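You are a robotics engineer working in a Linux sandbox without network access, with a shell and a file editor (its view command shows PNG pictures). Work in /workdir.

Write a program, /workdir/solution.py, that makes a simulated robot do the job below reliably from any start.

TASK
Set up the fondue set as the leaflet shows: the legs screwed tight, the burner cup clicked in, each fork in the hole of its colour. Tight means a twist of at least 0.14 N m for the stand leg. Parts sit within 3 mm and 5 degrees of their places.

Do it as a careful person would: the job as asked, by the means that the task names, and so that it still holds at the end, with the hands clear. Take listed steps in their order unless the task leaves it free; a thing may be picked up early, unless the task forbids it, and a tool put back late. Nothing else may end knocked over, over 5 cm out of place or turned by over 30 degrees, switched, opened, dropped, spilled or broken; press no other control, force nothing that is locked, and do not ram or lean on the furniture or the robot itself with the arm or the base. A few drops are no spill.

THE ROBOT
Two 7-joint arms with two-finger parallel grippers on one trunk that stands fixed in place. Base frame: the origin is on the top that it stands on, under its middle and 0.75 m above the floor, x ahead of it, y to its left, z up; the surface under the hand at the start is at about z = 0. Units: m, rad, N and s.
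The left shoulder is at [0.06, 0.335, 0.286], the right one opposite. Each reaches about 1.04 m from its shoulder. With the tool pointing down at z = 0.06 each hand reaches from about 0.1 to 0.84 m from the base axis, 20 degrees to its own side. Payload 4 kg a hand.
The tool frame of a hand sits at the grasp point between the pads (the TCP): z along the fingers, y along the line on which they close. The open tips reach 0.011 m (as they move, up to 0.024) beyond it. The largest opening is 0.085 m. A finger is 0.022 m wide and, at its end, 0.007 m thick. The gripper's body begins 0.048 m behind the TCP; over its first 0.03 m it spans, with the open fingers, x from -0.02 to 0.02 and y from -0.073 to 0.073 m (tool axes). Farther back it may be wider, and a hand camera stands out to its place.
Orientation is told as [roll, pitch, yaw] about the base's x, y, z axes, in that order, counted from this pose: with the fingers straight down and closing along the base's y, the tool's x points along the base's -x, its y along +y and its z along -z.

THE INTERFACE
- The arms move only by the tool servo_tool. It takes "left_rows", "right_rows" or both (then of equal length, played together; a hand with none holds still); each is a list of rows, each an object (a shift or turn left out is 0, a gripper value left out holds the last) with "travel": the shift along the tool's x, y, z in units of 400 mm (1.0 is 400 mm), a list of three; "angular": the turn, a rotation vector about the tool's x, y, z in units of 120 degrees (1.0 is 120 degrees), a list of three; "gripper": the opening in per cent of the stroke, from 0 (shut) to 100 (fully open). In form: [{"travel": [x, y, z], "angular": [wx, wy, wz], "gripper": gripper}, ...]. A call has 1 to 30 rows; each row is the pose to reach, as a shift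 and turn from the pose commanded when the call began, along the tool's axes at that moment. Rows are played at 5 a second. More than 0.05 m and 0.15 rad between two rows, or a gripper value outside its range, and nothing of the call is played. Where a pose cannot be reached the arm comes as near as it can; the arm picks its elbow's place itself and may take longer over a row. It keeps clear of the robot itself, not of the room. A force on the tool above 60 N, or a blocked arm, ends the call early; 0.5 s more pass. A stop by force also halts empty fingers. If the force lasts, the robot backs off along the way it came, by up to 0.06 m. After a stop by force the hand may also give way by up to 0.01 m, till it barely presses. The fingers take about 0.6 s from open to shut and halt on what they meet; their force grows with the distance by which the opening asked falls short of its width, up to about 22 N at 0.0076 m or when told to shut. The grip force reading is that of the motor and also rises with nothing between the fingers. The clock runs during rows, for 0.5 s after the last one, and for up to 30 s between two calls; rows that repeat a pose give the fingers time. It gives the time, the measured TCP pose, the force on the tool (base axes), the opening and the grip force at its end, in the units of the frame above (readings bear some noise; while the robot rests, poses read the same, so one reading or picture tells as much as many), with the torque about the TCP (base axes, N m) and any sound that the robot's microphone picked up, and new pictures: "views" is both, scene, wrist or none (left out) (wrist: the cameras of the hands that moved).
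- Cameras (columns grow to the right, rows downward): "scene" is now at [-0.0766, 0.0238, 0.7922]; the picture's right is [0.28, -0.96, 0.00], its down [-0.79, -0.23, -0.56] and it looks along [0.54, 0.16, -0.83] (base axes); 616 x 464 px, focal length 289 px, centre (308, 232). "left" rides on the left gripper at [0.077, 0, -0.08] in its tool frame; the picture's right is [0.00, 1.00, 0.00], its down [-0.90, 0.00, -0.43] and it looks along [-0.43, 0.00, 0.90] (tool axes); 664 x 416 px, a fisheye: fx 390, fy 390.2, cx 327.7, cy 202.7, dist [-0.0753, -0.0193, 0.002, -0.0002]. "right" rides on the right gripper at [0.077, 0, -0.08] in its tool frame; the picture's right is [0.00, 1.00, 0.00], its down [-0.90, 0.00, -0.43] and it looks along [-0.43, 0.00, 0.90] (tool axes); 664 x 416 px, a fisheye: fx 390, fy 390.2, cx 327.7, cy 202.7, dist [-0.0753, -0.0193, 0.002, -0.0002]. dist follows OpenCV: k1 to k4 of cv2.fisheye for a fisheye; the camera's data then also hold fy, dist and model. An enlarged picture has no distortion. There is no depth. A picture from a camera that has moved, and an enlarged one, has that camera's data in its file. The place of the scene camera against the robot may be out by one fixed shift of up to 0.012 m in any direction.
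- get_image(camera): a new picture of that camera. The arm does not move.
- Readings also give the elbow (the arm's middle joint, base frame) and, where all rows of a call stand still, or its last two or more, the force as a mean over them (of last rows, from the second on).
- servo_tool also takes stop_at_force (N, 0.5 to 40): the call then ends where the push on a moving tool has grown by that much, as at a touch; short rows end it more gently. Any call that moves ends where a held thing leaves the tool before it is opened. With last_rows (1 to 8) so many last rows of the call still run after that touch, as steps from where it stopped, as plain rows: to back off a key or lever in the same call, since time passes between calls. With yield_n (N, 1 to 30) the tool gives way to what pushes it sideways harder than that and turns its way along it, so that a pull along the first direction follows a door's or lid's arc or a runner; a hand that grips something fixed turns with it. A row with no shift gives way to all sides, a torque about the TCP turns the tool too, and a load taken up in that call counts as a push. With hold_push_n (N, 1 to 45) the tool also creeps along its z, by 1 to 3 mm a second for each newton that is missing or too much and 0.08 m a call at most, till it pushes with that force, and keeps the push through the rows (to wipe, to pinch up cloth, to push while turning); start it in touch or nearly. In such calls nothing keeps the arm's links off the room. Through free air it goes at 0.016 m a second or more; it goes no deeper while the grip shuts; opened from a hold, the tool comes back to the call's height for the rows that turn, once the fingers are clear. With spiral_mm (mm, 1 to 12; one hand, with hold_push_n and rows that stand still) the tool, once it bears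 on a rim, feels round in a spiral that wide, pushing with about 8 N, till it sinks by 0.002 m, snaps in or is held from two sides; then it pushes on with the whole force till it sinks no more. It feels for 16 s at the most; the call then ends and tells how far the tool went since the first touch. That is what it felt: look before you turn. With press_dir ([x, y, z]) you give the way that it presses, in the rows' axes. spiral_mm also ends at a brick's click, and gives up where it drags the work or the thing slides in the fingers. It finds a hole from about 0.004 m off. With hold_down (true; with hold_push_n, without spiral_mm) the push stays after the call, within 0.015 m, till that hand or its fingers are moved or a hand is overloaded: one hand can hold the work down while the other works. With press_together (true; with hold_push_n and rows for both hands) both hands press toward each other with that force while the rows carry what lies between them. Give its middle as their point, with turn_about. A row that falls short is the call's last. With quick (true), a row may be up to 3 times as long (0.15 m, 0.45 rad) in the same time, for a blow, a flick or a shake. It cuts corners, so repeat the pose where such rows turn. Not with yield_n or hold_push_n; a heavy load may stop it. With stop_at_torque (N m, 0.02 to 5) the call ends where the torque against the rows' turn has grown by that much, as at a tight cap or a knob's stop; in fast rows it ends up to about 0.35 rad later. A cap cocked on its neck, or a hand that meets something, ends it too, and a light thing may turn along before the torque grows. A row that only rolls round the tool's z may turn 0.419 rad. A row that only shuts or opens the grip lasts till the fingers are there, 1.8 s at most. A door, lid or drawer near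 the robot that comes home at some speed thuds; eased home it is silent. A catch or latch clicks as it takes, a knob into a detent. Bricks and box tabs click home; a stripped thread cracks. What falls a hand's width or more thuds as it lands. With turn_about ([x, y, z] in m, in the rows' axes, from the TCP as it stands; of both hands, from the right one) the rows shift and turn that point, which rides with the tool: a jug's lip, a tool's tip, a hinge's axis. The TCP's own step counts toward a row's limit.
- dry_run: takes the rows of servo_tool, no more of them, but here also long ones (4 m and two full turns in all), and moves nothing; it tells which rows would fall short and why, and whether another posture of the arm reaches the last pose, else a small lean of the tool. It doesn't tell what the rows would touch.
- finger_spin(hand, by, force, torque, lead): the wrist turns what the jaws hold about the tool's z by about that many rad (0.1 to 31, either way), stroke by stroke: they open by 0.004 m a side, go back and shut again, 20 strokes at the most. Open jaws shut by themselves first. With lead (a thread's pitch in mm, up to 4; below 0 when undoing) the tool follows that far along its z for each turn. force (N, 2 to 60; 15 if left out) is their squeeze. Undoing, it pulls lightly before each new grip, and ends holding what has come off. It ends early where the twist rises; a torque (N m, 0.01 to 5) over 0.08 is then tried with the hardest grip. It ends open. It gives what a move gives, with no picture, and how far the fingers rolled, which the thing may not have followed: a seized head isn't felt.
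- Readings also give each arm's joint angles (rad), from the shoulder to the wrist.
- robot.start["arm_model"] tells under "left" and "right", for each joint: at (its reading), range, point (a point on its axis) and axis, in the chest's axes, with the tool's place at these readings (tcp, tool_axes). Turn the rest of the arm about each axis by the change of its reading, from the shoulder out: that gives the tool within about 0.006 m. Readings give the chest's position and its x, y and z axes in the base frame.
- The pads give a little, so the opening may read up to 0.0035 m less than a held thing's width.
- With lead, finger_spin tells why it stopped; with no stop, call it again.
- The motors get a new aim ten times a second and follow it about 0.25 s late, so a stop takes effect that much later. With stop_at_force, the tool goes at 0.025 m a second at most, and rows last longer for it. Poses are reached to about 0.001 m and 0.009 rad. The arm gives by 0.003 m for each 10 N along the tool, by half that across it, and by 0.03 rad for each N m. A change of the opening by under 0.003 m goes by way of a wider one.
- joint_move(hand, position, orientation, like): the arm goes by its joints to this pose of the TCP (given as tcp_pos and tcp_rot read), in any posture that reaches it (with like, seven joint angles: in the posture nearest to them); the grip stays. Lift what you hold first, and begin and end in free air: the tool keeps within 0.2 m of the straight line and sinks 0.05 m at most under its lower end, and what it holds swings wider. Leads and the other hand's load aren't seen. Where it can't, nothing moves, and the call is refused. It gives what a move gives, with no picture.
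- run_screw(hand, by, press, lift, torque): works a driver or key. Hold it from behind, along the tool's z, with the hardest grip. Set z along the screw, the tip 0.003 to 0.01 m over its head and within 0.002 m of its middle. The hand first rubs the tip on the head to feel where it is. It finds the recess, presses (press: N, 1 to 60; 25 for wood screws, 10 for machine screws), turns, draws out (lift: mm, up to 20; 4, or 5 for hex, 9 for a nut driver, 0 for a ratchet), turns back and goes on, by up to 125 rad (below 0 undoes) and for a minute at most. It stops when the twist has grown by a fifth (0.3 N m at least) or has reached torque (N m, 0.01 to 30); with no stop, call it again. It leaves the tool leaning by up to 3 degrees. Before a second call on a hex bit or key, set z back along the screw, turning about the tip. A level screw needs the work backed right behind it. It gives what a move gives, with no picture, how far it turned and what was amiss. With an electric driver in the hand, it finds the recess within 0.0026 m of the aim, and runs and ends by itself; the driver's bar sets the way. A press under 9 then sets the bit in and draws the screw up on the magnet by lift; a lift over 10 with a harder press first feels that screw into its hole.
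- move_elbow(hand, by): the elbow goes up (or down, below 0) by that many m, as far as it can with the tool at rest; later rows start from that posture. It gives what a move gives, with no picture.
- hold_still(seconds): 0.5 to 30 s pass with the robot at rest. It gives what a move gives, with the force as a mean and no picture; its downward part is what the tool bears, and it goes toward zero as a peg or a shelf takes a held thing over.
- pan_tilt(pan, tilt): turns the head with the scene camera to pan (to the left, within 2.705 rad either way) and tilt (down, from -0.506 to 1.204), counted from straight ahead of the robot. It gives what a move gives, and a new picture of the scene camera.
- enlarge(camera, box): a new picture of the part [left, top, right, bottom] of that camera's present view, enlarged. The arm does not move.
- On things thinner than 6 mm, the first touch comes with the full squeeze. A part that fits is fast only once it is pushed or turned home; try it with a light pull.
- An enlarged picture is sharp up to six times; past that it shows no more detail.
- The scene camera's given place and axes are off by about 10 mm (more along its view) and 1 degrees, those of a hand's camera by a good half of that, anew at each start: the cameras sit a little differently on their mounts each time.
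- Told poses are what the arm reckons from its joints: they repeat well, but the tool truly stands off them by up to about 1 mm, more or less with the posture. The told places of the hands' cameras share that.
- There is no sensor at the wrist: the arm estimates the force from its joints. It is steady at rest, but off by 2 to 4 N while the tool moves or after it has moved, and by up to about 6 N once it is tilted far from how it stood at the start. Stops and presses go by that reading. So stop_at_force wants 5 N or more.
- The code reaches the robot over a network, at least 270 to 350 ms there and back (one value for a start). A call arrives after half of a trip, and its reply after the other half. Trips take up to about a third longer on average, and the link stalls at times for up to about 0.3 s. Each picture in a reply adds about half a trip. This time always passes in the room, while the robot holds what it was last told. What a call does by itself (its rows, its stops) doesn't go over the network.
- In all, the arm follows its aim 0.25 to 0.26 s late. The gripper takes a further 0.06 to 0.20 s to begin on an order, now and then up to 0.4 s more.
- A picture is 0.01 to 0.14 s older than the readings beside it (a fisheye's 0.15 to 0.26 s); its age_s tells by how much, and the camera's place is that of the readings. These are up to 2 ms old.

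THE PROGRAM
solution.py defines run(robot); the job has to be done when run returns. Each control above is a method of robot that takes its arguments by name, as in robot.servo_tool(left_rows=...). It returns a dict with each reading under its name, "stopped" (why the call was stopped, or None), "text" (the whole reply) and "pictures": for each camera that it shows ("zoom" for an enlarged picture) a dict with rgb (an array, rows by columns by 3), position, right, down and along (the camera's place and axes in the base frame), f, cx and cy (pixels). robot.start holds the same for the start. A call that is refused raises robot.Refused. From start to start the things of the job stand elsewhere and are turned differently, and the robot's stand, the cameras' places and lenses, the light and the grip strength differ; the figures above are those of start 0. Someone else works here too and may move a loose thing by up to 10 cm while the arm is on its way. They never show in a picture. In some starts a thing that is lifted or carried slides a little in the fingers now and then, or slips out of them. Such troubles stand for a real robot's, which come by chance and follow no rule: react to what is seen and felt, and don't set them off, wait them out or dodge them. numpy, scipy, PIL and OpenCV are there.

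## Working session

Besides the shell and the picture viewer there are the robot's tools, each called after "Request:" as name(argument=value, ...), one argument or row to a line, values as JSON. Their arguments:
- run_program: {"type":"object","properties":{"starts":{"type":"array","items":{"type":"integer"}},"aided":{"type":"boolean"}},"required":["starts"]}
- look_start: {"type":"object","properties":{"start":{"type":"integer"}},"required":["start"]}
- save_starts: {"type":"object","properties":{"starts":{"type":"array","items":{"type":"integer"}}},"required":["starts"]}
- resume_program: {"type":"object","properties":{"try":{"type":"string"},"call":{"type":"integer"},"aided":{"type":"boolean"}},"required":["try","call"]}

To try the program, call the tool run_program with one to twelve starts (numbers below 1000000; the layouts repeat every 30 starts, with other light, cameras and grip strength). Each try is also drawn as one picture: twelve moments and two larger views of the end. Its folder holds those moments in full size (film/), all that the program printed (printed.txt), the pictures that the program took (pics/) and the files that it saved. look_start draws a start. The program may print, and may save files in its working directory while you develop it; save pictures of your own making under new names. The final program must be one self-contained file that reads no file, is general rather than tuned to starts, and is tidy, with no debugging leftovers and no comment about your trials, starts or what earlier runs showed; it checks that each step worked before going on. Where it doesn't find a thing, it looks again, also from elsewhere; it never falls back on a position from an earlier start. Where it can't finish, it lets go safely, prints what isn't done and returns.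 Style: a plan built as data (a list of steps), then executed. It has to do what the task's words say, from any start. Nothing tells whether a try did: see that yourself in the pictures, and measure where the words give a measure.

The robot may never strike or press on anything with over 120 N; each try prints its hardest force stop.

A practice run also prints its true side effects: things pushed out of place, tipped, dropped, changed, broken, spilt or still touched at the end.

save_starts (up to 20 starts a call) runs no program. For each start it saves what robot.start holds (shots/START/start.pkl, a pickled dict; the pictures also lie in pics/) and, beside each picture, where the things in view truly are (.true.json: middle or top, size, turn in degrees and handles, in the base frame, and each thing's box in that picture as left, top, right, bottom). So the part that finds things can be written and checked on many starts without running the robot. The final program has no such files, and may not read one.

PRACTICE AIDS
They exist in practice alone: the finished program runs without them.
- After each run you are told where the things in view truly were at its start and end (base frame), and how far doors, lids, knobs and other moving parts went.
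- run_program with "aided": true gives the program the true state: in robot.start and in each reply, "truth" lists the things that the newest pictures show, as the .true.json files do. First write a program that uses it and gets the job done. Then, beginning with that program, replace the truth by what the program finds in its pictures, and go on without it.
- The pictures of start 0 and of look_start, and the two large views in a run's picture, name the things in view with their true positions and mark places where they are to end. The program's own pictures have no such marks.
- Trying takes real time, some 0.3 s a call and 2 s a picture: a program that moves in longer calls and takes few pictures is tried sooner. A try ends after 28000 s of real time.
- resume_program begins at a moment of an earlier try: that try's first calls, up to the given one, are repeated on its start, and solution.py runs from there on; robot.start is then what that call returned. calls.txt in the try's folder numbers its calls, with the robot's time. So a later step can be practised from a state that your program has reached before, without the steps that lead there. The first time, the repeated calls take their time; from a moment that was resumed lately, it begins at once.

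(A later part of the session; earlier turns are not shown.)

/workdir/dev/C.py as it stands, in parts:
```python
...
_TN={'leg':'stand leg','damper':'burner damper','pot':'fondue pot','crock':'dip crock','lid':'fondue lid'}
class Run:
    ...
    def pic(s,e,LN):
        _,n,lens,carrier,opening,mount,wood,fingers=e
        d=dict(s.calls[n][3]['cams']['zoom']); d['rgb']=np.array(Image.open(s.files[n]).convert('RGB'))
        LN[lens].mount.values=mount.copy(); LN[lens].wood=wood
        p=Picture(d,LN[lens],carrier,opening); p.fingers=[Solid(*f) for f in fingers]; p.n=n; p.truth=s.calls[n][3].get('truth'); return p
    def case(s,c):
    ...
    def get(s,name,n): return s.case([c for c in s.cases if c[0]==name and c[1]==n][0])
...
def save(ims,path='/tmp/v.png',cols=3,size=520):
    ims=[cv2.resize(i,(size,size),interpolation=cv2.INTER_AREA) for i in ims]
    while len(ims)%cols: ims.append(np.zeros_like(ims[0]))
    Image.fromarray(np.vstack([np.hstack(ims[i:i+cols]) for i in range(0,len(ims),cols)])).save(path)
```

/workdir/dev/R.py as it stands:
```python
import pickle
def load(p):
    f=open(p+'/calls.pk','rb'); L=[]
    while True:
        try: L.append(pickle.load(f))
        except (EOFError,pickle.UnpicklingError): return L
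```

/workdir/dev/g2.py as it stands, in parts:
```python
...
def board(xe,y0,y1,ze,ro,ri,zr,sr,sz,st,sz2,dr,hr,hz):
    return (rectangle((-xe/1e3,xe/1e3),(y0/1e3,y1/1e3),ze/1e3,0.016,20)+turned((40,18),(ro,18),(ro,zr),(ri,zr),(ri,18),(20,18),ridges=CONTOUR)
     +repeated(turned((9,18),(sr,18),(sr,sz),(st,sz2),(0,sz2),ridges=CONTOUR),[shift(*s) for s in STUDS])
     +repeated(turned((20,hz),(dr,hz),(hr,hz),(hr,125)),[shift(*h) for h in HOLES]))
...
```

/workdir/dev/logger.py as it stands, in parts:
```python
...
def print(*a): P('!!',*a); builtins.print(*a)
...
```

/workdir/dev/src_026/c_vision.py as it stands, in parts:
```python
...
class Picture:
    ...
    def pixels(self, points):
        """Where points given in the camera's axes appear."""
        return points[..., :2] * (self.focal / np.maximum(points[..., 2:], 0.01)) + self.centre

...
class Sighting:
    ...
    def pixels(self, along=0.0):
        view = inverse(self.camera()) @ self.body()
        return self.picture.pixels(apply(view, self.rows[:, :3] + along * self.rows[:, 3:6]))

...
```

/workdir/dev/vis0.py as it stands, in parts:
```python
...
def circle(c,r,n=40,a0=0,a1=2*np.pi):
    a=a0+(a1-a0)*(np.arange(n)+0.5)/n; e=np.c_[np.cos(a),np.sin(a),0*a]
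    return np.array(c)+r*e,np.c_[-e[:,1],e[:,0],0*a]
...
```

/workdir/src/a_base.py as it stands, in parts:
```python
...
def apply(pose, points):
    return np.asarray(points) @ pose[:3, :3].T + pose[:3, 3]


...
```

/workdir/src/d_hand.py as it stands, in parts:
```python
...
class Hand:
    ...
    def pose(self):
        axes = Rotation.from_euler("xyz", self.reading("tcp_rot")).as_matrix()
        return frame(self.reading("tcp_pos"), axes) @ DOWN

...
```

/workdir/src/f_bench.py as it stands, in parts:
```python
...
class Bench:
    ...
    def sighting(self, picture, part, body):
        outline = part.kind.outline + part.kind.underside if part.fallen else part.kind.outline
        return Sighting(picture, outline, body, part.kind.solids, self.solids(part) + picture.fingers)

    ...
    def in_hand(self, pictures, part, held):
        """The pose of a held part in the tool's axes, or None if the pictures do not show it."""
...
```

```bash
cd /workdir; awk '/INJECT white/{f=1} f' runs/028_start8/out.txt | cut -c1-210 | head -70
```

```text
  INJECT white fork way #961 at [  11.6 -277.9  210.6] lean 68
!! Setback (put the white fork into its hole): the white fork has slipped from the fingers.
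   search #974 found ['white fork'] 0.27/30 0.16/51 0.97/91 0.97/91
   locate #974 white fork search 0.97 -> 0.97 err [ 1.5 -0.4  0.0] lean 105.0/104 at [  28.5 -258.0   19.2] cpu 3 0.96/105 0.90/94 0.95/98 0.96/105
   choose_carry #974 right cost 5.7 tilt 0.20 at [ 312.0 -153.0   49.9] cpu 8.0 
   review #979 0.92 err [ 0.5 -0.9  0.0] lean 105.0/104  0.92/93 0.92/93 0.94/94 0.95/94
   pinpoint #981 True [ 0.6 -1.0 -0.4 -0.1 -0.2  0.0] err [-0.2 -0.7 -0.7] lean 104.9/104 0.84/91
   take #987 hold 0 opening 13.3 slant 1.63 
   way_out [0.0 0.0 0.0]
   in_hand #997 [-0.2  1.3  1.6 -0.5  0.1 -0.0] err [-0.5 -1.3  1.0] lean 0.5/1 0.63/73 0.63/73
   track_board #997 [0.0 0.0 0.0 0.0 0.0 0.0] 
   in_hand #1000 [-0.5  2.4 -0.2  0.3  0.2 -0.0] err [-0.2 -2.1  0.9] lean 0.2/1 0.54/70 0.60/70
   track_board #1000 [0.0 0.0 0.0 0.0 0.0 0.0] 
   in_hand #1003 [ 1.1  6.7  0.3  2.1 -0.4 -0.0] err [ 0.3 -5.7  1.6] lean 2.3/1 0.60/62 0.56/62
   track_board #1003 [0.0 0.0 0.0 0.0 0.0 0.0] 
   in_hand #1006 [-0.4  4.0  0.6  1.3  0.1  0.0] err [ 1.0 -7.6  2.1] lean 1.5/3 0.47/57 0.54/57
   track_board #1006 [0.0 0.0 0.0 0.0 0.0 0.0] 
 # 1010 servo_tool 2878.0 stopped in row 4 (right hand): force
   lower #1010 short 102.8 F [ 0.2 -1.1  3.7] 
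 # 1011 servo_tool 2895.5 the right tool went since the first touch: [0.0004, -0.0004, -0.0012]
 # 1012 servo_tool 2897.0 stopped in row 3 (right hand): force
   lower #1012 short 101.7 F [ 1.1 -0.1  3.5] 
   in_hand #1016 [ 1.3  6.4 -1.8  1.8 -0.4 -0.1] err [  1.4 -11.1  -0.7] lean 1.9/4 0.57/51 0.53/51
   track_board #1016 [0.0 0.0 0.0 0.0 0.0 0.0] 
   in_hand #1019 [-2.5  2.4  0.3  1.1  0.9  0.3] err [  2.5 -12.0  -0.7] lean 1.5/6 0.59/56 0.54/56
   track_board #1019 [0.0 0.0 0.0 0.0 0.0 0.0] 
 # 1023 servo_tool 2910.8 stopped in row 20 (right hand): force
   lower #1023 short 39.3 F [-2.2  1.0  5.5] 
   track_board #1027 [ 0.4  0.1  0.0 -0.0  0.0 -0.1] 0.82/130
   sits #1027 False [ 0.1 -0.4 -2.7  0.5  1.1 -0.1] err [ -5.2 -45.7  -1.2] lean 1.2/67 0.18/78 0.08/72 0.59/34 0.26/34
 # 1029 joint_move 2920.0 stops so far: 1, the hardest at 62 N | stopped (right hand): the force on the tool passed its limit at 62 N (the readings are from after the stop)
!! Setback (put the white fork into its hole): the right arm was stopped: stopped (right hand): the force on the tool passed its limit at 62 N (the readings are from after the stop); the commanded pose is now t
 # 1030 servo_tool 2924.7 stops so far: 1, the hardest at 62 N
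 # 1031 joint_move 2929.7 stops so far: 1, the hardest at 62 N
 # 1032 joint_move 2933.0 stops so far: 1, the hardest at 62 N
 # 1033 joint_move 2936.0 stops so far: 1, the hardest at 62 N
 # 1034 joint_move 2939.6 stops so far: 1, the hardest at 62 N
   track_board #1035 [10.5  1.3  0.2  0.0  0.0  2.9] 0.23/272 0.72/280
   choose_carry #1035 left cost 2.6 tilt 0.20 at [425.0 -31.0  39.3] cpu 1.8 
 # 1036 servo_tool 2943.3 stops so far: 1, the hardest at 62 N
 # 1037 joint_move 2948.2 stops so far: 1, the hardest at 62 N
   search #1038 found ['white fork'] 0.87/69 0.89/71 0.80/82 0.87/71
   review #1038 0.74 err [-0.1 -1.0  0.5] lean 90.0/90 [white fork MOVED [105.7  80.9 -32.8]] 0.46/83
   choose_carry #1038 NONE cpu 0.2 
   choose_carry #1038 NONE cpu 0.2 
   choose_carry #1038 NONE cpu 0.2 
!! Setback (put the white fork into its hole): no way was found to take hold of the white fork.
 # 1039 joint_move 2954.6 stops so far: 1, the hardest at 62 N
   track_board #1040 [-0.4 -0.1  0.3  0.0  0.0  0.2] 0.82/271
   choose_carry #1040 NONE cpu 0.2 
   choose_carry #1040 NONE cpu 0.2 
   choose_carry #1040 NONE cpu 0.2 
!! Setback (put the white fork into its hole): no way was found to take hold of the white fork.
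 # 1041 servo_tool 2956.9 stops so far: 1, the hardest at 62 N
   track_board #1042 [-0.3  0.1  0.4  0.0  0.0  0.0] 0.85/272
   choose_carry #1042 NONE cpu 0.2 
   choose_carry #1042 NONE cpu 0.2 
   choose_carry #1042 NONE cpu 0.2 
!! Setback (put the white fork into its hole): no way was found to take hold of the white fork.
 # 1043 servo_tool 2959.2 stops so far: 1, the hardest at 62 N
   track_board #1044 [-0.4 -0.2  0.3  0.0  0.0  0.0] 0.82/272
   choose_carry #1044 NONE cpu 0.2 
   choose_carry #1044 NONE cpu 0.2 
   choose_carry #1044 NONE cpu 0.2 
!! Setback (put the white fork into its hole): no way was found to take hold of the white fork.
 # 1045 servo_tool 2961.4 stops so far: 1, the hardest at 62 N
   track_board #1046 [ 0.7  0.0  0.3  0.0 -0.0 -0.0] 0.84/272
   choose_carry #1046 NONE cpu 0.2 
   choose_carry #1046 NONE cpu 0.2 
   choose_carry #1046 NONE cpu 0.2 
```

```bash
cd /workdir/dev; cat t_loc.py | head -40; cat S.py | head -30; sed -n 1,279p ../src/c_vision.py
```

```text
from t_drop2 import *
import time
def overlay(b,pic,part,pose,pt):
    px=pic.spots(np.array([pt]))[0].astype(int); half=int(.11*pic.focal/np.linalg.norm(pic.pose[:3,3]-pt)); k=340/(2*half)
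    im=np.pad(pic.rgb,((999,999),(999,999),(0,0)))[px[1]+999-half:px[1]+999+half,px[0]+999-half:px[0]+999+half]; im=cv2.resize(im,(340,340),interpolation=cv2.INTER_CUBIC)
    if pose is not None:
        for p in b.sighting(pic,part,lambda:pose).pixels(): cv2.circle(im,tuple(map(int,(p-px+half+.5)*k)),1,(0,255,0),-1)
    return im
W=[]; _w=Bench.weigh
def weigh(*a): r=_w(*a); W.append(r); return r
Bench.weigh=weigh
def cases(sel):
    for rn in sel:
        if rn=='026':
            for name,ns,pt,pn,tilt in [('026_start121',(414,416,420),(.324,.557,.05),'crock',70),('026_start124',(335,338,340),(.365,-.105,.041),'damper',120)]:
                r=Run(name); cs=[r.get('search',n) for n in ns]; b=cs[0][0]; pics=[c[1][0] for c in cs]; part=[p for p in b.parts if p.name==pn][0]
                yield name,ns[0],b,pics,part,part.lost_at,dict(centre=pt,tilt=tilt)
            continue
        r=Run(rn)
        for c in r.all('locate'):
            b,a,t=r.case(c); pics,part,at=a; t=tr(c,part)
            if t and t['centre'][2]>-.1: yield rn,c[1],b,pics,part,at,t
if __name__=='__main__':
  ims=[]
  for rn,n,b,pics,part,at,t in cases(sys.argv[2:]):
    if sys.argv[1]!='all' and not any(x in part.name for x in sys.argv[1].split(',')): continue
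    for p in pics: b.take_white(p)
    part.fallen=True; part.pose=None; part.sure=0; part.lost_at=at; W.clear(); t0=time.process_time()
    for p in pics: b.search(p,[part])
    s0=part.sure; b.locate(pics,part,at); sure,pose=max(W+[(0,None)],key=lambda w:w[0]); pt=np.array(t['centre']); bb=part.kind.balls()[:,:3]; c=(bb.max(0)+bb.min(0))/2
    print(rn,n,part.name,'search %.2f sure %.2f'%(s0,sure),None if pose is None else (np.round((apply(pose,c)-pt)*1e3).tolist(),round(np.degrees(lean(pose)))),t['tilt'],'%.0fs'%(time.process_time()-t0),flush=True)
    ims.append(overlay(b,pics[0],part,pose,pt))
  save(ims,cols=6,size=300)
import sys; sys.path.insert(0,'/workdir/dev')
from V import *
from lay import things
for f in ('f_bench',): exec(open(f'/workdir/src/{f}.py').read())
KN={'stand leg':LEG,'burner cup':CUP,'fuel tin':TIN,'burner damper':DAMPER,'pot ring':RING,'fondue pot':POT,'dip crock':CROCK,'fondue lid':LID}
def truth_pose(t):
    k=KN.get(t["name"]) or FORKS[FORK_COLOURS.index(t["name"].split()[0])]; c=np.array(t['centre']); yaw=np.radians(t['yaw'])
    if k in FORKS: return k,shift(*c)@turn(Z,yaw)@turn(X,-np.radians(t['tilt']))@shift(z=-0.0885)
    T=shift(c[0],c[1],t['foot_top_z'][0])@turn(Z,yaw)
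    if k is POT: T=T@shift(-0.032)
    if k is RING: T=T@turn(Z,np.pi/2)@shift(-0.0185)
    return k,T
STARTS=(0,3,5,8,10,12,16,19,20,24,27,29)
def survey(s,tags=('survey',)):
    D=pickle.load(open(f'/workdir/runs/016_start{s}/log.pkl','rb')); LN=lenses(shot(s))
    for n,l in LN.items(): l.mount=Guess(D['mounts'][n],[.005]*3+[.01]*3)
    pics=[Picture(e['data'],LN[e['lens']],e['carrier'],e['opening']) for e in D['log'] if e['tag'] in tags]
    T={}
    for e in D['log']:
        for t in e['truth'] or []: T[t['name'],tuple(t['centre'])]=t
    b=Bench([]); b.board.pose=D['board']; b.leaflet.pose=D['leaflet']
    return b,pics,[Part(t['name'],*truth_pose(t)) for t in T.values() if t['name'] in KN or 'fondue fork' in t['name']],T


# ------------------------------------------------------------------------------ pictures

# Colours against the table's wood: log(red / green), log(blue / green), mean log brightness.
PALETTE = {
    "wood": [(0, 0, 0.1), (0, 0.02, -0.6)],
    "brown": [(0.17, 0.07, -0.6), (0.12, 0.12, -1.4)],
    "grey": [(-0.13, 0.24, -0.2), (-0.14, 0.26, 0.35)],
    "dark": [(-0.13, 0.26, -0.95), (-0.14, 0.28, -1.7)],
    "red": [(0.5, 0.08, -0.35), (0.89, 0.23, -0.55), (0.7, -0.26, -0.85), (1.05, -0.75, -1.4)],
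    "yellow": [(0, -0.94, -0.2)],
    "green": [(-0.81, -0.29, -0.5)],
    "blue": [(-0.55, 0.85, -0.4), (-0.67, 0.53, 0)],
    "purple": [(0.35, 0.99, -0.35)],
}
CORNERS = np.array([(x, y, z) for x in (-1, 1) for y in (-1, 1) for z in (-1, 1)])


def camera_pose(picture):
    axes = np.array([picture["right"], picture["down"], picture["along"]]).T
    return frame(picture["position"], Rotation.from_matrix(axes).as_matrix())


def sample(image, pixels):
    """The image's values at an array [row, column, 2] of pixel places."""
    return cv2.remap(image, np.ascontiguousarray(pixels, np.float32), None, cv2.INTER_LINEAR,
                     borderMode=cv2.BORDER_REPLICATE)


class Picture:
    """A picture without distortion, with the pose of what carried its camera."""

    def __init__(self, data, lens, carrier, opening=None):
        self.rgb, self.focal = data["rgb"], data["f"]
        self.centre = np.array([data["cx"], data["cy"]]) - 0.5
        self.size = np.array(self.rgb.shape[1::-1])
        self.lens, self.carrier, self.opening = lens, carrier, opening
        self.fingers = [] if opening is None else [solid.at(carrier) for solid in finger_solids(opening)]
        self.smooth = cv2.GaussianBlur(self.rgb.astype(np.float32) + 8, (0, 0), 0.8)
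        self.field = self.labels = None

    @property
    def pose(self):
        return self.carrier @ self.lens.mount.pose

    def pixels(self, points):
        """Where points given in the camera's axes appear."""
        return points[..., :2] * (self.focal / np.maximum(points[..., 2:], 0.01)) + self.centre

    def holds(self, pixels):
        return ((pixels > 3) & (pixels < self.size - 4)).all(-1)

    def spots(self, points):
        """Where points given in the base frame appear."""
        view = inverse(self.pose).astype(np.float32)
        return self.pixels(points.astype(np.float32) @ view[:3, :3].T + view[:3, 3])

    def share(self, paint, points):
        """For each row of points, the share that looks as the paint says; what is out of sight counts half."""
        if self.labels is None:
            tints = np.array([[1, -1, 0], [0, -1, 1], [0.1, 0.1, 0.1]], np.float32)
            shades = np.log((self.rgb + np.float32(8)) / (self.lens.wood + 8)) @ tints.T
            known = np.float32(np.vstack(list(PALETTE.values())) * [1, 1, 0.3])
            names = np.repeat(np.arange(len(PALETTE)), [len(v) for v in PALETTE.values()]).astype(np.uint8)
            self.labels = names[(shades @ (2 * known.T) - (known ** 2).sum(1)).argmax(2)]
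            for solid in finger_solids(self.opening):
                corners = CORNERS * (np.array(solid.half) + solid.skin)
                hull = cv2.convexHull(self.spots(apply(self.carrier @ solid.pose, corners)).astype(np.int32))
                cv2.fillConvexPoly(self.labels, hull, len(PALETTE))
        pixels = self.spots(points)
        columns, rows = np.moveaxis(np.clip(pixels + 0.5, 0, self.size - 1).astype(int), -1, 0)
        fits = np.array([(name in paint.colours) == paint.wanted for name in PALETTE] + [0.5])
        return np.where(self.holds(pixels), fits[self.labels[rows, columns]], 0.5).mean(-1)

    def edge_map(self, blur):
        """Edge strength (up to 1) times the cosine and sine of twice the edge's direction."""
        if self.field is None:
            across, down = (cv2.Sobel(np.sqrt(self.smooth), -1, *order, scale=4) for order in ((1, 0), (0, 1)))
            field = np.dstack([(down * down - across * across).sum(2), -2 * (across * down).sum(2)])
            self.field = field / (np.hypot(field[..., :1], field[..., 1:]) + 150)
        return cv2.GaussianBlur(self.field, (0, 0), max(blur, 0.8))

    def edges_near(self, pixels, normals, reach):
        """For each pixel the offset along its normal to the likeliest edge, and that edge's strength."""
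        offsets = np.arange(-reach - 1, reach + 1.01, 0.5)
        lines = pixels[:, None] + offsets[:, None] * normals[:, None]
        beside = 1.5 * (normals[:, ::-1] * [1, -1])[:, None]
        colours = sum(sample(self.smooth, lines + k * beside) for k in (-1, 0, 1)) / 3
        slope = np.linalg.norm(colours[:, 2:] - colours[:, :-2], axis=2)
        before, here, after, offsets = slope[:, :-2], slope[:, 1:-1], slope[:, 2:], offsets[2:-2]
        strength = 8 * here / np.sqrt(colours[:, 2:-2].mean(2)) * (here >= before) * (here > after)
        merit = np.sqrt(strength) * np.exp(-1.5 * (offsets / reach) ** 2)
        best = np.arange(len(pixels)), merit.argmax(1)
        bend = np.minimum(before[best] - 2 * here[best] + after[best], -1e-6)
        return offsets[best[1]] + 0.25 * (before[best] - after[best]) / bend, strength[best]


class Lens:
    """A camera, and where it sits on its carrier."""

    def __init__(self, link, name, carrier, spreads):
        self.link, self.name = link, name
        picture = link.robot.start["pictures"][name]
        self.data = {key: value for key, value in picture.items() if key != "rgb"}
        self.size = np.array(picture["rgb"].shape[1::-1])
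        self.mount = Guess(inverse(carrier) @ camera_pose(picture), spreads)
        self.wood = None    # the table's colour as this camera shows it

    def raw_pixels(self, spots):
        """Where directions (x / z, y / z) fall in the camera's own picture."""
        data = self.data
        if data.get("model") == "fisheye":
            spots = cv2.fisheye.distortPoints(spots[None], np.eye(3), np.array(data["dist"], float))[0]
        return spots * data["f"] + [data["cx"], data["cy"]]

    def look(self, carrier, points, opening=None):
        """A picture enlarged round some points."""
        rays = apply(inverse(carrier @ self.mount.pose), points)
        spots = np.clip(rays[:, :2] / np.maximum(rays[:, 2:], 0.01), -1.2, 1.2)
        middle, half = (spots.max(0) + spots.min(0)) / 2, np.ptp(spots, axis=0) / 2
        if self.data.get("model") == "fisheye":
            half = max(half.max() * 1.08, 0.2) * np.array([1, 0.15])
        else:
            half = max((half / self.size).max() * 1.08, 1 / (12 * self.data["f"])) * self.size
        low, high = self.raw_pixels(np.array([middle - half, middle + half]))
        width = np.minimum(high - low, self.size)
        low = np.clip(low, 0, self.size - width)
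        reply = self.link.call("enlarge", camera=self.name, box=[int(v) for v in (*low, *(low + width))])
        return Picture(reply["pictures"]["zoom"], self, carrier, opening)


# ------------------------------------------------------------------------------ fitting outlines

FLAT = (0.02, 0.02, 0, 0, 0, 0.1)    # spreads of a thing that lies on the table
NEAR = (7, 5, 4, 3, 2)               # pixels within which edges are sought, round by round, for a close guess


class Guess:
    """A pose being refined: it may shift and turn about a pivot by about the given spreads."""

    def __init__(self, start, spreads, pivot=None):
        self.pivot = shift(*start[:3, 3]) if pivot is None else pivot
        self.rest = inverse(self.pivot) @ start
        self.spreads, self.values = np.array(spreads, float), np.zeros(6)

    @property
    def pose(self):
        return self.pivot @ twist(self.values) @ self.rest


def unhidden(points, eye, solids):
    """Which points an eye sees past some solids."""
    clear = np.ones(len(points), bool)
    if not solids or not len(points):
        return clear
    obstacles, lengths = Obstacles(solids), np.linalg.norm(eye - points, axis=1)
    middle = points.mean(0)
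    way = obstacles.each(np.linspace(middle, eye, 12)).min(1)
    near = np.flatnonzero(way < np.linalg.norm(points - middle, axis=1).max() + lengths.max() / 20)
    rays, gone = (eye - points) / lengths[:, None], np.full(len(points), 0.003)
    for _ in range(48 if len(near) else 0):
        open_ = np.flatnonzero(clear & (gone < lengths - 0.02))
        if not len(open_):
            break
        gaps = obstacles.each(points[open_] + gone[open_, None] * rays[open_], near).min(0)
        clear[open_] = gaps > -0.0004
        gone[open_] += np.maximum(gaps, 0) + 0.0015
    return clear


class Sighting:
    """A shape in a picture. body() gives its present pose in the base frame."""

    def __init__(self, picture, outline, body, solids=(), others=()):
        self.picture, self.outline, self.body = picture, outline, body
        self.solids, self.others = list(solids), list(others)
        self.choose()

    def camera(self):
        return self.picture.pose

    def choose(self):
        """Keep the edges that should show in the picture."""
        body, eye = self.body(), self.camera()[:3, 3]
        self.rows = self.outline.facing(apply(inverse(body), eye))
        self.facing = len(self.rows)
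        self.rows = self.rows[self.picture.holds(self.pixels())]
        solids = [solid.at(body) for solid in self.solids] + self.others
        self.rows = self.rows[unhidden(apply(body, self.rows[:, :3]), eye, solids)]

    def shown(self):
        return len(self.rows) / max(self.facing, 1)

    def pixels(self, along=0.0):
        view = inverse(self.camera()) @ self.body()
        return self.picture.pixels(apply(view, self.rows[:, :3] + along * self.rows[:, 3:6]))

    def measure(self, reach):
        """Look for each edge within so many pixels of where it should be."""
        pixels = self.pixels()
        self.normals = unit(self.pixels(1e-4) - pixels)[:, ::-1] * [1, -1]
        offsets, self.strengths = np.zeros((2, 0))
        if len(pixels):
            offsets, self.strengths = self.picture.edges_near(pixels, self.normals, reach)
        self.found = pixels + offsets[:, None] * self.normals

    def misses(self):
        return ((self.pixels() - self.found) * self.normals).sum(1)

    def support(self):
        """The share of the expected edges that the picture shows in their places."""
        self.measure(3)
        slack = 0.7 + 0.00025 * self.picture.focal / np.linalg.norm(self.body()[:3, 3] - self.camera()[:3, 3])
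        return ((np.abs(self.misses()) < slack) & (self.strengths > 3)).sum() / max(len(self.rows), 25)

    def scores(self, shifts, step):
        """How well the edges fit with the body shifted by each of some vectors, a step apart."""
        if len(self.rows) < 10:
            return np.zeros(len(shifts))
        camera, every = inverse(self.camera()), slice(None, None, 1 + len(self.rows) // 140)
        points = apply(camera @ self.body(), self.rows[every, :3])
        along = unit(self.pixels(1e-4) - self.pixels())[every]
        doubled = np.c_[along[:, 0] ** 2 - along[:, 1] ** 2, 2 * along[:, 0] * along[:, 1]].astype(np.float32)
        field = self.picture.edge_map(0.45 * step * self.picture.focal / max(points[:, 2].mean(), 0.05))
        pixels = self.picture.pixels(np.float32(points) + np.float32(shifts @ camera[:3, :3].T)[:, None])
        return np.einsum("snk,nk->s", sample(field, pixels), doubled) / len(doubled)


def refine(sightings, guesses, reaches):
    """Adjust the guesses till the outlines lie on the pictures' edges."""
    free = [(guess, k) for guess in guesses for k in np.flatnonzero(guess.spreads)]
    for stage, reach in enumerate(reaches):
        for sighting in sightings:
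            if stage == len(reaches) - 2:
                sighting.choose()
            sighting.measure(reach)
        misses = np.concatenate([s.misses() for s in sightings])
        trust = np.concatenate([np.clip((s.strengths - 1.5) / 4, 0, 1) for s in sightings])
        rates = []
        for guess, k in free:
            guess.values[k] += 1e-5
            rates.append((np.concatenate([s.misses() for s in sightings]) - misses) * guess.spreads[k] / 1e-5)
            guess.values[k] -= 1e-5
        rates, gone = np.array(rates), np.array([guess.values[k] / guess.spreads[k] for guess, k in free])
        change = np.zeros(len(free))
        for scale in reach * np.array([0.6, 0.4, 0.3, 0.25, 0.25]):
            weighted = rates * (0.5 * trust / (1 + ((misses + change @ rates) / scale) ** 2) ** 2)
            change = -np.linalg.solve(weighted @ rates.T + np.eye(len(free)), weighted @ misses + gone)
        for (guess, k), amount in zip(free, change):
            guess.values[k] += amount * guess.spreads[k]


def lattice(step, *spans):
    """Points a step apart, out to either side by each of some vectors."""
    points = np.zeros((1, 3))
    for span in spans:
        count = round(np.linalg.norm(span) / step)
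        points = (points[:, None] + np.outer(np.arange(-count, count + 1) * step, unit(np.array(span)))).reshape(-1, 3)
    return points


def peaks(points, scores, spacing, count):
    """The best-scoring points that lie some way apart."""
    scores, best = scores.copy(), []
    while len(best) < count and len(scores) and scores.max() > 0:
        best.append(scores.argmax())
        scores[np.linalg.norm(points - points[best[-1]], axis=1) < spacing] = 0
    return best


def read_marks(pictures, marks, pose):
    """The part's pose, moved so that its marks fit; None if the pictures do not show them."""
    poses = pose @ np.array(marks.moves)
    turned_back = poses[:, :3, :3].transpose(0, 2, 1)
    scores = np.max([np.prod([picture.share(paint, paint.points @ turned_back + poses[:, None, :3, 3])
                              for paint in marks.paint], axis=0) for picture in pictures], axis=0)
    plateau = (scores >= 0.85 * scores.max()) & (np.abs(np.arange(len(poses)) - scores.argmax()) < 12)
    return poses[round(np.flatnonzero(plateau).mean())] if scores.max() > 0.58 else None
```

```bash
cd /workdir/dev; cat > t_ih.py <<'E'
from C import *
def draw(b,pic,part,pose,col=(0,255,0)):
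    im=pic.rgb.copy()
    if pose is not None:
        for p in b.sighting(pic,part,lambda:pose).pixels(): cv2.circle(im,tuple(map(int,p+.5)),1,col,-1)
    return im
if __name__=='__main__':
    r=Run(sys.argv[1]); ims=[]
    for n in map(int,sys.argv[2:]):
        b,(pics,part,held),t=r.get('in_hand',n); h=b.in_hand(pics,part,held)
        print(n,np.round(held,3)[:3].tolist(), np.round(pics[0].carrier,3)[:3].tolist(), pics[0].opening,[x for x in t if x['name']==_TN.get(part.kind.name,part.kind.name.replace(' fork',' fondue fork'))][:1] if 0 else '')
        ims+=[draw(b,p,part,None if h is None else p.carrier@h) for p in pics]
    save(ims,cols=4,size=450)
E
python3 t_ih.py 028_start8 997 1006 1016 1019
```

```text
997 [[0.003, 0.058, 0.998, -0.128], [-1.0, 0.023, 0.002, -0.0], [-0.023, -0.998, 0.058, 0.009]] [[0.01, 0.972, -0.234, 0.444], [-0.057, 0.234, 0.97, -0.032], [0.998, 0.004, 0.058, 0.291]] 0.0133 
1006 [[0.005, 0.09, 0.996, -0.126], [-1.0, 0.023, 0.003, -0.001], [-0.022, -0.996, 0.091, -0.001]] [[0.013, 0.972, -0.235, 0.443], [-0.088, 0.235, 0.968, -0.025], [0.996, 0.008, 0.088, 0.263]] 0.0133 
1016 [[0.003, 0.113, 0.994, -0.125], [-1.0, 0.023, 0.0, -0.0], [-0.023, -0.993, 0.113, -0.005]] [[0.028, 0.971, -0.236, 0.441], [-0.11, 0.237, 0.965, -0.024], [0.994, -0.001, 0.114, 0.261]] 0.0129 
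1019 [[0.01, 0.145, 0.989, -0.126], [-1.0, 0.022, 0.007, -0.001], [-0.02, -0.989, 0.145, -0.012]] [[0.03, 0.971, -0.235, 0.442], [-0.136, 0.237, 0.962, -0.022], [0.99, 0.003, 0.139, 0.263]] 0.0129 
```

View /tmp/v.png

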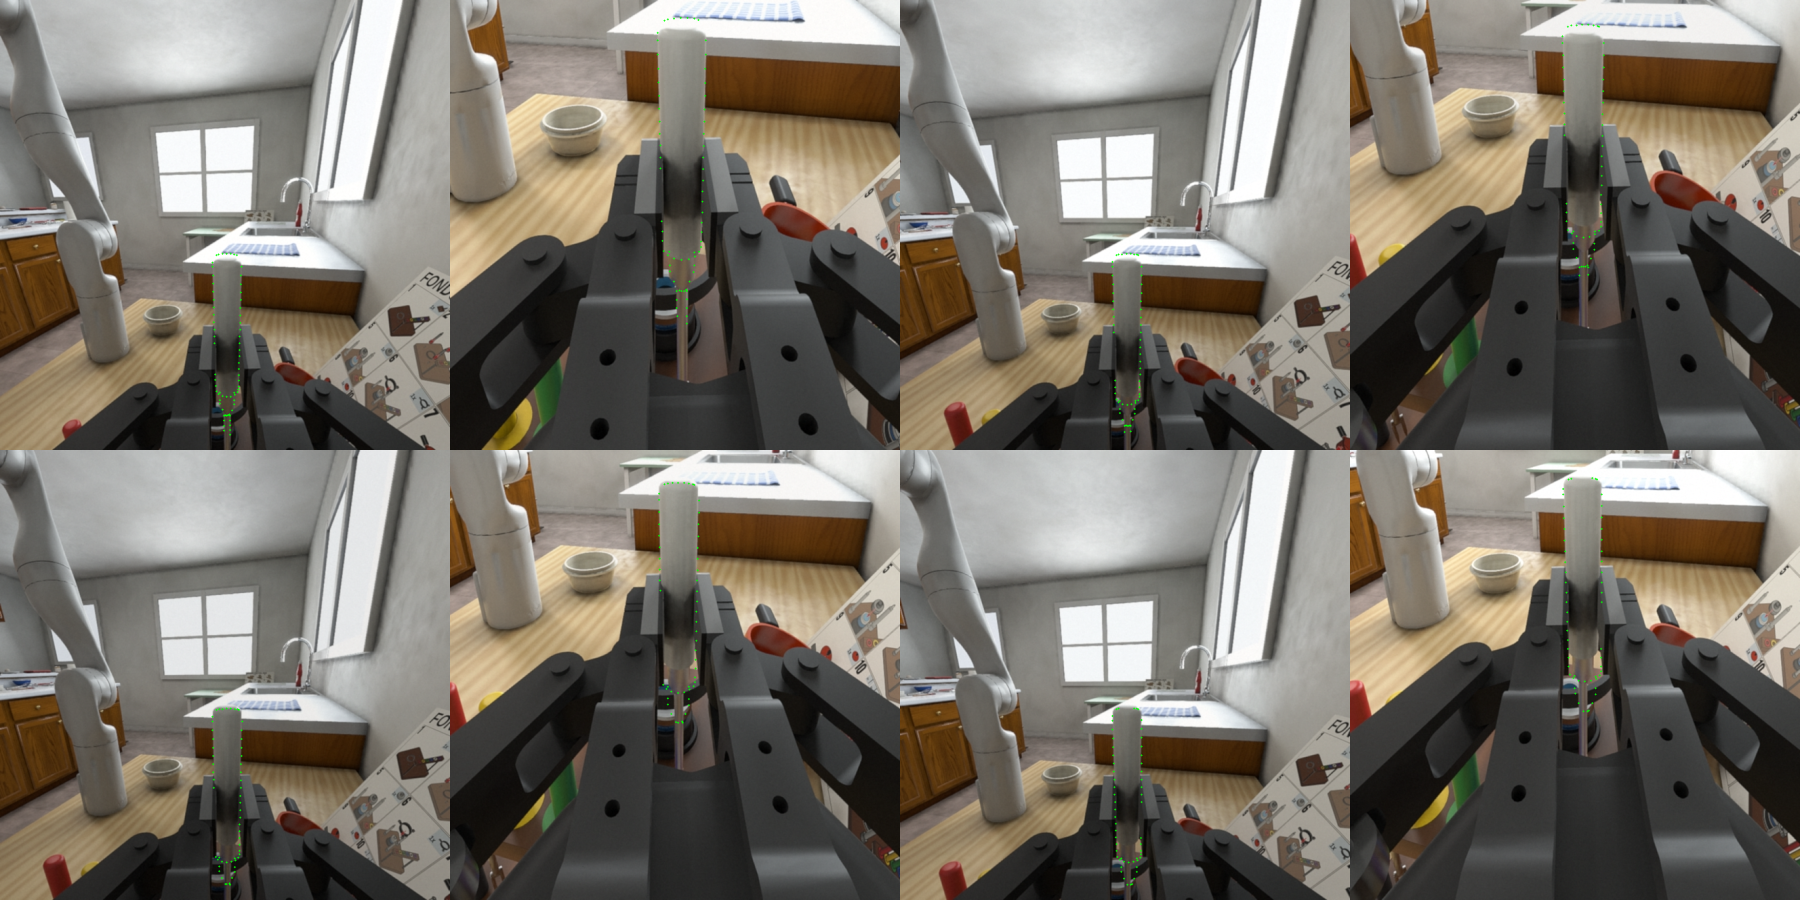

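```bash
cd /workdir; cat > dev/seg.sh <<'E'
#!/bin/bash
# seg.sh run start pattern [n]: the log from a pattern on, condensed
awk -v p="$3" '$0~p{f=1} f' /workdir/runs/$1_start$2/out.txt | grep -v 'stops so far: [0-9]*, the hardest at [0-9]* N$' | grep -v '^   track_board' | sed -E 's/( [0-9]\.[0-9]{2}\/[0-9]+){3,}$//; s/stops so far: [0-9]+, the hardest at [0-9]+ N \| //; s/ cpu [0-9.]+ *$//; s/Setback \([^)]*\)/SB/' | cut -c1-170 | uniq | head -${4:-40}
E
chmod +x dev/seg.sh; dev/seg.sh 028 16 '== put the white' 32; echo; dev/seg.sh 028 19 'INJECT purple' 30
```

```text
== put the white fork into its hole #775 t 1947.6
   choose_carry #775 right cost 4.1 tilt 0.20 at [ 289.0 -176.0   22.0]
 # 777 joint_move 1952.9 the right upper arm leant on something, up to 11 N
 # 778 joint_move 1956.2 the right upper arm leant on something, up to 13 N | stopped (right hand): the force on the tool passed its limit at 63 N (the readings are from 
!! SB: the right arm was stopped: stopped (right hand): the force on the tool passed its limit at 63 N (the readings are from after the stop); the commanded pose is now t
 # 779 servo_tool 1962.9 the right forearm leant on something, up to 76 N | hardest press of base, trunk or arm so far: 76 N | stopped in row 30 (right hand): the arm was
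   choose_carry #779 right cost 4.0 tilt 0.20 at [ 289.0 -176.0   22.0]
   review #783 0.96 err [ 0.8  0.2 -0.0] lean 90.0/90 
   pinpoint #785 True [-0.5 -1.4 -0.2 -0.5  0.1  0.0] err [ 0.7 -0.2 -0.6] lean 89.5/90 0.93/95
   in_hand #801 [ 0.1 -0.5  0.4 -0.3 -0.1 -0.0] err [-0.4  0.3 -0.4] lean 0.2/1 0.63/95 0.67/95
   in_hand #804 [-0.5  0.1 -0.0  0.1  0.2 -0.0] err [ 0.1  0.6 -0.3] lean 0.4/1 0.68/95 0.71/95
 # 808 servo_tool 2025.1 hardest press of base, trunk or arm so far: 76 N | stopped in row 30 (right hand): force
   lower #808 short -0.4 F [-2.4  0.0  0.6] 
   sits #812 True [ 0.4  0.4 -0.2  0.6  0.3  0.0] err [ 0.1 -1.2  0.2] lean 0.7/0 0.84/77 0.88/77
== put the purple fork into its hole #812 t 2029.4
   choose_carry #812 right cost 4.1 tilt 0.25 at [ 288.6 -273.3   22.0]
   review #818 0.95 err [-0.3  0.2 -0.0] lean 90.0/90  0.95/97 0.95/97
   pinpoint #820 True [ 0.2 -1.2 -0.4 -0.4 -0.0 -0.0] err [-0.7  0.3 -0.5] lean 89.6/90 0.87/94
   in_hand #832 [-1.5  0.7 -0.6  0.7  0.4 -0.2] err [-0.6  0.9 -0.8] lean 0.9/1 0.81/93 0.84/93
   in_hand #835 [-0.1  0.4 -0.2  0.3  0.1 -0.0] err [-0.5  0.7 -1.0] lean 0.4/0 0.85/92 0.80/92
 # 839 servo_tool 2082.0 hardest press of base, trunk or arm so far: 76 N | stopped in row 30 (right hand): force
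   lower #839 short -2.2 F [-3.2  0.6  0.8] 
   sits #843 True [-1.3  0.1 -0.1  0.7  0.4 -0.0] err [-0.3 -0.5 -0.1] lean 0.9/0 0.79/80 0.89/80
== look the set over #843 t 2086.0
   sits #851 True [ 0.3 -1.0  0.2  0.1  0.1 -0.0] err [-0.5  0.1 -0.9] lean 0.1/0 0.97/80
   sits #851 True [-0.4  0.1 -0.1  0.1  0.2  0.0] err [-1.2  1.3  0.2] lean 0.2/0 0.93/60
   sits #851 True [-0.3 -0.1  0.0  0.2 -0.1  0.0] err [-1.6 -0.1  0.4] lean 0.3/0 0.75/53
   sits #851 True [ 0.7 -0.2  0.1 -0.0  0.1  0.0] err [-1.3  0.7  0.4] lean 0.1/0 0.90/60
   sits #851 True [ 0.2 -0.4  0.1 -0.1  0.1  0.1] err [-1.6 -0.8  0.4] lean 0.2/0 0.92/59
   sits #851 True [-0.8 -0.1  0.2  0.2  0.0 -0.0] err [-1.8 -0.5  0.5] lean 0.3/0 0.80/59
== clear the hands away #851 t 2108.6
END

  INJECT purple fork way #909 at [  99.2 -375.1  170.6] lean 124
!! SB: the purple fork has slipped from the fingers.
   search #920 found ['purple fork']
   locate #920 purple fork search 0.81 -> 0.97 err [0.3 1.5 1.7] lean 85.3/86 at [ 102.6 -469.0   11.2]
   choose_carry #920 right cost 4.7 tilt 0.20 at [ 443.4 -497.6    1.3]
   review #924 0.95 err [0.2 1.6 1.8] lean 85.3/86  0.96/96 0.95/96
   pinpoint #926 True [ 0.2 -1.2 -0.1 -0.2 -0.0  0.0] err [0.0 1.5 0.9] lean 85.1/86 0.82/95
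   take #932 hold 0 opening 13.1 slant 1.29 
   way_out [0.0 0.0 0.0]
 # 938 joint_move 2259.0 the right upper arm leant on something, up to 23 N | stops so far: 1 | stopped (right hand): the arm was blocked (upper arm on something outside)
!! SB: the right arm was stopped: stopped (right hand): the arm was blocked (upper arm on something outside); the commanded pose is now the measured one.
 # 939 servo_tool 2260.2 stops so far: 1
 # 940 servo_tool 2261.2 stops so far: 1
   choose_spot #940 lean 87 tool 0.24 at [354.6 354.3  25.9] 
 # 941 REFUSED joint_move was refused: it found no way there; nothing moved
 # 942 joint_move 2264.5 stops so far: 1
 # 943 joint_move 2267.0 stops so far: 1
 # 944 joint_move 2271.5 stops so far: 1
   in_hand #946 [ 0.1  1.4 -1.0  0.8 -0.0 -0.0] err [-0.0 -0.2  0.3] lean 88.1/88 0.90/87 0.79/87
 # 947 servo_tool 2274.5 stops so far: 1
 # 948 servo_tool 2279.4 stops so far: 1 | stopped in row 20 (right hand): force
   lower #948 short 4.6 F [ 0.3 -0.9 -1.1] 
 # 949 servo_tool 2280.8 stops so far: 1
 # 950 servo_tool 2283.9 stops so far: 1
 # 951 joint_move 2287.2 stops so far: 1
 # 952 joint_move 2290.2 stops so far: 1
 # 953 joint_move 2293.2 stops so far: 1
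 # 954 joint_move 2296.1 stops so far: 1
 # 955 joint_move 2301.1 stops so far: 1
 # 957 joint_move 2305.0 stops so far: 1
```

```bash
cd /workdir/dev; cat > /tmp/a.py <<'E'
from C import *
np.set_printoptions(precision=3,suppress=True,linewidth=200)
for name,ns in (('028_start16',range(774,782)),('028_start19',range(935,943))):
    r=Run(name); b=r.case([c for c in r.cases if c[1]<=ns[0]][-1])[0]; print(name,'board',b.board.pose[:3,3],'wall y',apply(b.board.pose,[0,-.0425,0])[1]-.595,'back x',apply(b.board.pose,[0,-.0425,0])[0]+.33)
    for n in ns:
        _,c,k,rec=r.calls[n]
        if isinstance(rec,str): print(n,c,rec); continue
        if c=='enlarge': continue
        print(n,c,np.array(k.get('like',[])),'->',np.array(rec['right_joint angles']),'tcp',np.array(rec['right_tcp_pos']),'elbow',np.array(rec['right_elbow']))
E
PYTHONPATH=. python3 /tmp/a.py; sed -n 130,285p ../src/a_base.py
```

```text
def box(xs, ys, zs):
    middle = [(a + b) / 2 for a, b in (xs, ys, zs)]
    return Solid(shift(*middle), tuple(abs(b - a) / 2 for a, b in (xs, ys, zs)))


def tube(inner, outer, low, high, flare=0.0):
    wall, ring = ((outer - inner) / 2, (outer + inner) / 2) if inner else (outer, 0.0)
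    return Solid(shift(z=(low + high) / 2), (wall, 1.0, (high - low) / 2), ring, flare)


def capsule(a, b, radius):
    a, b = np.asarray(a, float), np.asarray(b, float)
    along = unit(b - a)
    side = unit(np.cross(along, X if abs(along[0]) < 0.9 else Y))
    axes = np.array([side, np.cross(along, side), along]).T
    return Solid(frame((a + b) / 2, axes), (0, 0, np.linalg.norm(b - a) / 2), skin=radius)


class Obstacles:
    """Signed distances to a list of solids."""

    def __init__(self, solids):
        self.poses = np.array([inverse(s.pose) for s in solids])
        self.half = np.array([s.half for s in solids], float)
        self.ring, self.flare, self.skin = np.array([(s.ring, s.flare, s.skin) for s in solids]).T

    def each(self, points, which=slice(None)):
        poses, ring = self.poses[which], self.ring[which]
        local = poses[:, :3, :3] @ points.T + poses[:, :3, 3:]
        tubes = ring >= 0
        x, y, z = local[tubes].transpose(1, 0, 2)
        local[tubes, 0] = np.hypot(x, y) - ring[tubes, None] - self.flare[which][tubes, None] * z
        local = np.abs(local) - self.half[which][:, :, None]
        outside = np.sqrt((np.maximum(local, 0) ** 2).sum(1))
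        return outside + np.minimum(local.max(1), 0) - self.skin[which][:, None]

    def gaps(self, balls, far=0.05):
        """The gap between each ball (x, y, z, radius) and the nearest solid, up to far."""
        points, middle = balls[:, :3], balls[:, :3].mean(0)
        spread = (np.linalg.norm(points - middle, axis=1) + balls[:, 3]).max()
        near = np.flatnonzero(self.each(middle[None])[:, 0] < spread + far)
        if not len(near):
            return np.full(len(balls), far)
        return np.minimum(self.each(points, near).min(0) - balls[:, 3], far)


def carried(pose, balls):
    return np.c_[apply(pose, balls[:, :3]), balls[:, 3]]


# ------------------------------------------------------------------------------ arm and gripper

STROKE = 0.085
PAD_LENGTH, PAD_SEAM, PAD_THICKNESS = 0.0378, 0.0015, 0.0066
PAD_NOSE = 0.0092, 0.0014     # where the pad's rounded end shows against the background
SWIVELS = np.array([0, -0.3, 0.3, -0.6, 0.6, -0.95, 0.95])


def fingertip(opening):
    """How far the fingertips reach beyond the TCP."""
    return 0.0245 - 0.0575 + math.sqrt(0.0575 ** 2 - (opening / 2 - 0.006) ** 2)


def gripper_balls(opening):
    """The gripper and wrist in tool axes; all but the fingers are grown by a margin."""
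    half, tip = opening / 2, fingertip(opening)
    side = [(x, y, tip, 0) for x in (-0.007, 0, 0.007) for y in (half, half + 0.0066)]
    side += [(x, y, tip - d, 0) for x in (-0.011, 0, 0.011) for y in (half, half + 0.0066)
             for d in (0.004, 0.011, 0.019, 0.028, PAD_LENGTH)]
    side += [(x, half + 0.013, tip - d, 0) for x in (-0.0075, 0, 0.0075) for d in (0.008, 0.02, 0.033)]
    for k in np.linspace(0, 1, 4):
        inner = (1 - k) * np.array([half + 0.007, tip - 0.05]) + k * np.array([0.013, -0.066])
        outer = (1 - k) * np.array([half + 0.026, tip - 0.051]) + k * np.array([0.06 + half / 6, -0.075])
        for x in (-0.014, 0, 0.014):
            side += [(x, *inner, 0.008), (x * 0.7, *(inner + outer) / 2, 0.008), (x * 0.7, *outer, 0.009)]
    side = np.array(side)
    body = [(0, 0, -0.07, 0.025), (0, 0, -0.1, 0.044), (-0.042, 0, -0.11, 0.03),
            (0.083, 0, -0.093, 0.025), (0.055, 0, -0.115, 0.015)]
    body += [(0.056, y, -0.152, 0.026) for y in (-0.028, 0, 0.028)]
    body += [(0, 0, z, 0.055) for z in (-0.14, -0.18, -0.22, -0.26, -0.31)]
    return np.vstack([side, side * [1, -1, 1, 1], body])


def link_balls(shoulder, elbow, wrist):
    """Upper arm and forearm, grown by a margin, for arrays of elbow and wrist places."""
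    points = [shoulder + k * (elbow - shoulder) for k in (0.4, 0.6, 0.8, 1.0)]
    points += [elbow + k * (wrist - elbow) for k in (0.25, 0.5, 0.75, 1.0)]
    points = np.stack(points, -2)
    return np.concatenate([points, np.full(points.shape[:-1] + (1,), 0.07)], -1)


class Arm:
    """Kinematics of one arm, taken from the robot's own model."""

    def __init__(self, model, chest):
        self.limits = np.array(model["range"])
        self.points = np.array(model["point"]) + chest
        self.axes = unit(np.array(model["axis"]))
        self.tool = frame(np.array(model["tcp"]) + chest, np.array(model["tool_axes"]).T)
        points, axes, tool = self.forward(-np.array([model["at"]]))
        self.points, self.axes, self.tool = points[0], axes[0], tool[0]
        self.signs = np.sign(self.axes.sum(1))
        self.shoulder = np.r_[self.points[0, :2], self.points[1, 2]]
        self.upper, self.fore, self.hand = np.diff(np.r_[self.points[1::2, 2], self.tool[2, 3]])

    def forward(self, postures):
        """Joint places, joint axes and tool poses for an array of postures."""
        rotation, offset = np.tile(np.eye(3), (len(postures), 1, 1)), np.zeros((len(postures), 3))
        points, axes = [], []
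        for point, axis, angle in zip(self.points, self.axes, postures.T):
            points.append(rotation @ point + offset)
            axes.append(rotation @ axis)
            rotation = rotation @ spin(axis, angle)
            offset = points[-1] - rotation @ point
        tool = np.tile(np.eye(4), (len(postures), 1, 1))
        tool[:, :3, :3] = rotation @ self.tool[:3, :3]
        tool[:, :3, 3] = rotation @ self.tool[:3, 3] + offset
        return np.stack(points, 1), np.stack(axes, 1), tool

    def postures(self, pose):
        """Approximate postures [branch, swivel, joint] and their links; None if out of reach."""
        wrist = pose[:3, 3] - self.hand * pose[:3, 2]
        span = np.linalg.norm(wrist - self.shoulder)
        if not 0.258 < span < self.upper + self.fore - 0.02:
            return None
        along = (wrist - self.shoulder) / span
        up = unit(Z - along[2] * along)
        foot = (span ** 2 + self.upper ** 2 - self.fore ** 2) / (2 * span)
        out = np.outer(np.cos(SWIVELS), up) + np.outer(np.sin(SWIVELS), np.cross(along, up))
        elbow = self.shoulder + foot * along + math.sqrt(self.upper ** 2 - foot ** 2) * out
        upper, fore = unit(elbow - self.shoulder), unit(wrist - elbow)
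        q1, q2 = np.arctan2(upper[:, 1], upper[:, 0]), np.arccos(upper[:, 2])
        axes = spin(Z, q1) @ spin(Y, q2)
        local = np.einsum("nij,ni->nj", axes, fore)
        q3, q4 = np.arctan2(local[:, 1], local[:, 0]), np.arccos(local[:, 2])
        rest = (axes @ spin(Z, q3) @ spin(Y, q4)).transpose(0, 2, 1) @ pose[:3, :3] @ self.tool[:3, :3].T
        q5, q6 = np.arctan2(rest[:, 1, 2], rest[:, 0, 2]), np.arccos(np.clip(rest[:, 2, 2], -1, 1))
        q7 = np.arctan2(rest[:, 2, 1], -rest[:, 2, 0])
        pi = math.pi
        branches = [[q1 + a * pi, q2 * (1 - 2 * a), q3 + a * pi, q4, q5 + b * pi, q6 * (1 - 2 * b), q7 + b * pi]
                    for a in (0, 1) for b in (0, 1)]
        postures = np.array(branches).transpose(0, 2, 1) * self.signs
        return (postures + pi) % (2 * pi) - pi, link_balls(self.shoulder, elbow, wrist)

    def settle(self, posture, pose):
        """The exact posture for the pose next to an approximate one."""
        for _ in range(6):
            points, axes, tool = (a[0] for a in self.forward(posture[None]))
            miss = np.r_[pose[:3, 3] - tool[:3, 3], 0.3 * untwist(pose @ inverse(tool))[3:]]
            rates = np.c_[np.cross(axes, tool[:3, 3] - points), 0.3 * axes].T
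            posture = posture + rates.T @ np.linalg.solve(rates @ rates.T + 1e-5 * np.eye(6), miss)
        return posture

    def slack(self, postures):
        """How far each joint is from the end of its range."""
        return np.minimum(postures - self.limits[:, 0], self.limits[:, 1] - postures)Traceback (most recent call last):
  File "/tmp/a.py", line 1, in <module>
    from C import *
  File "/workdir/dev/C.py", line 4, in <module>
    from S import *
  File "/workdir/dev/S.py", line 2, in <module>
    from V import *
  File "/workdir/dev/V.py", line 2, in <module>
    from sheet import sheet
  File "/workdir/dev/sheet.py", line 1, in <module>
    import pickle,sys,cv2,numpy as np
ModuleNotFoundError: No module named 'cv2'
```

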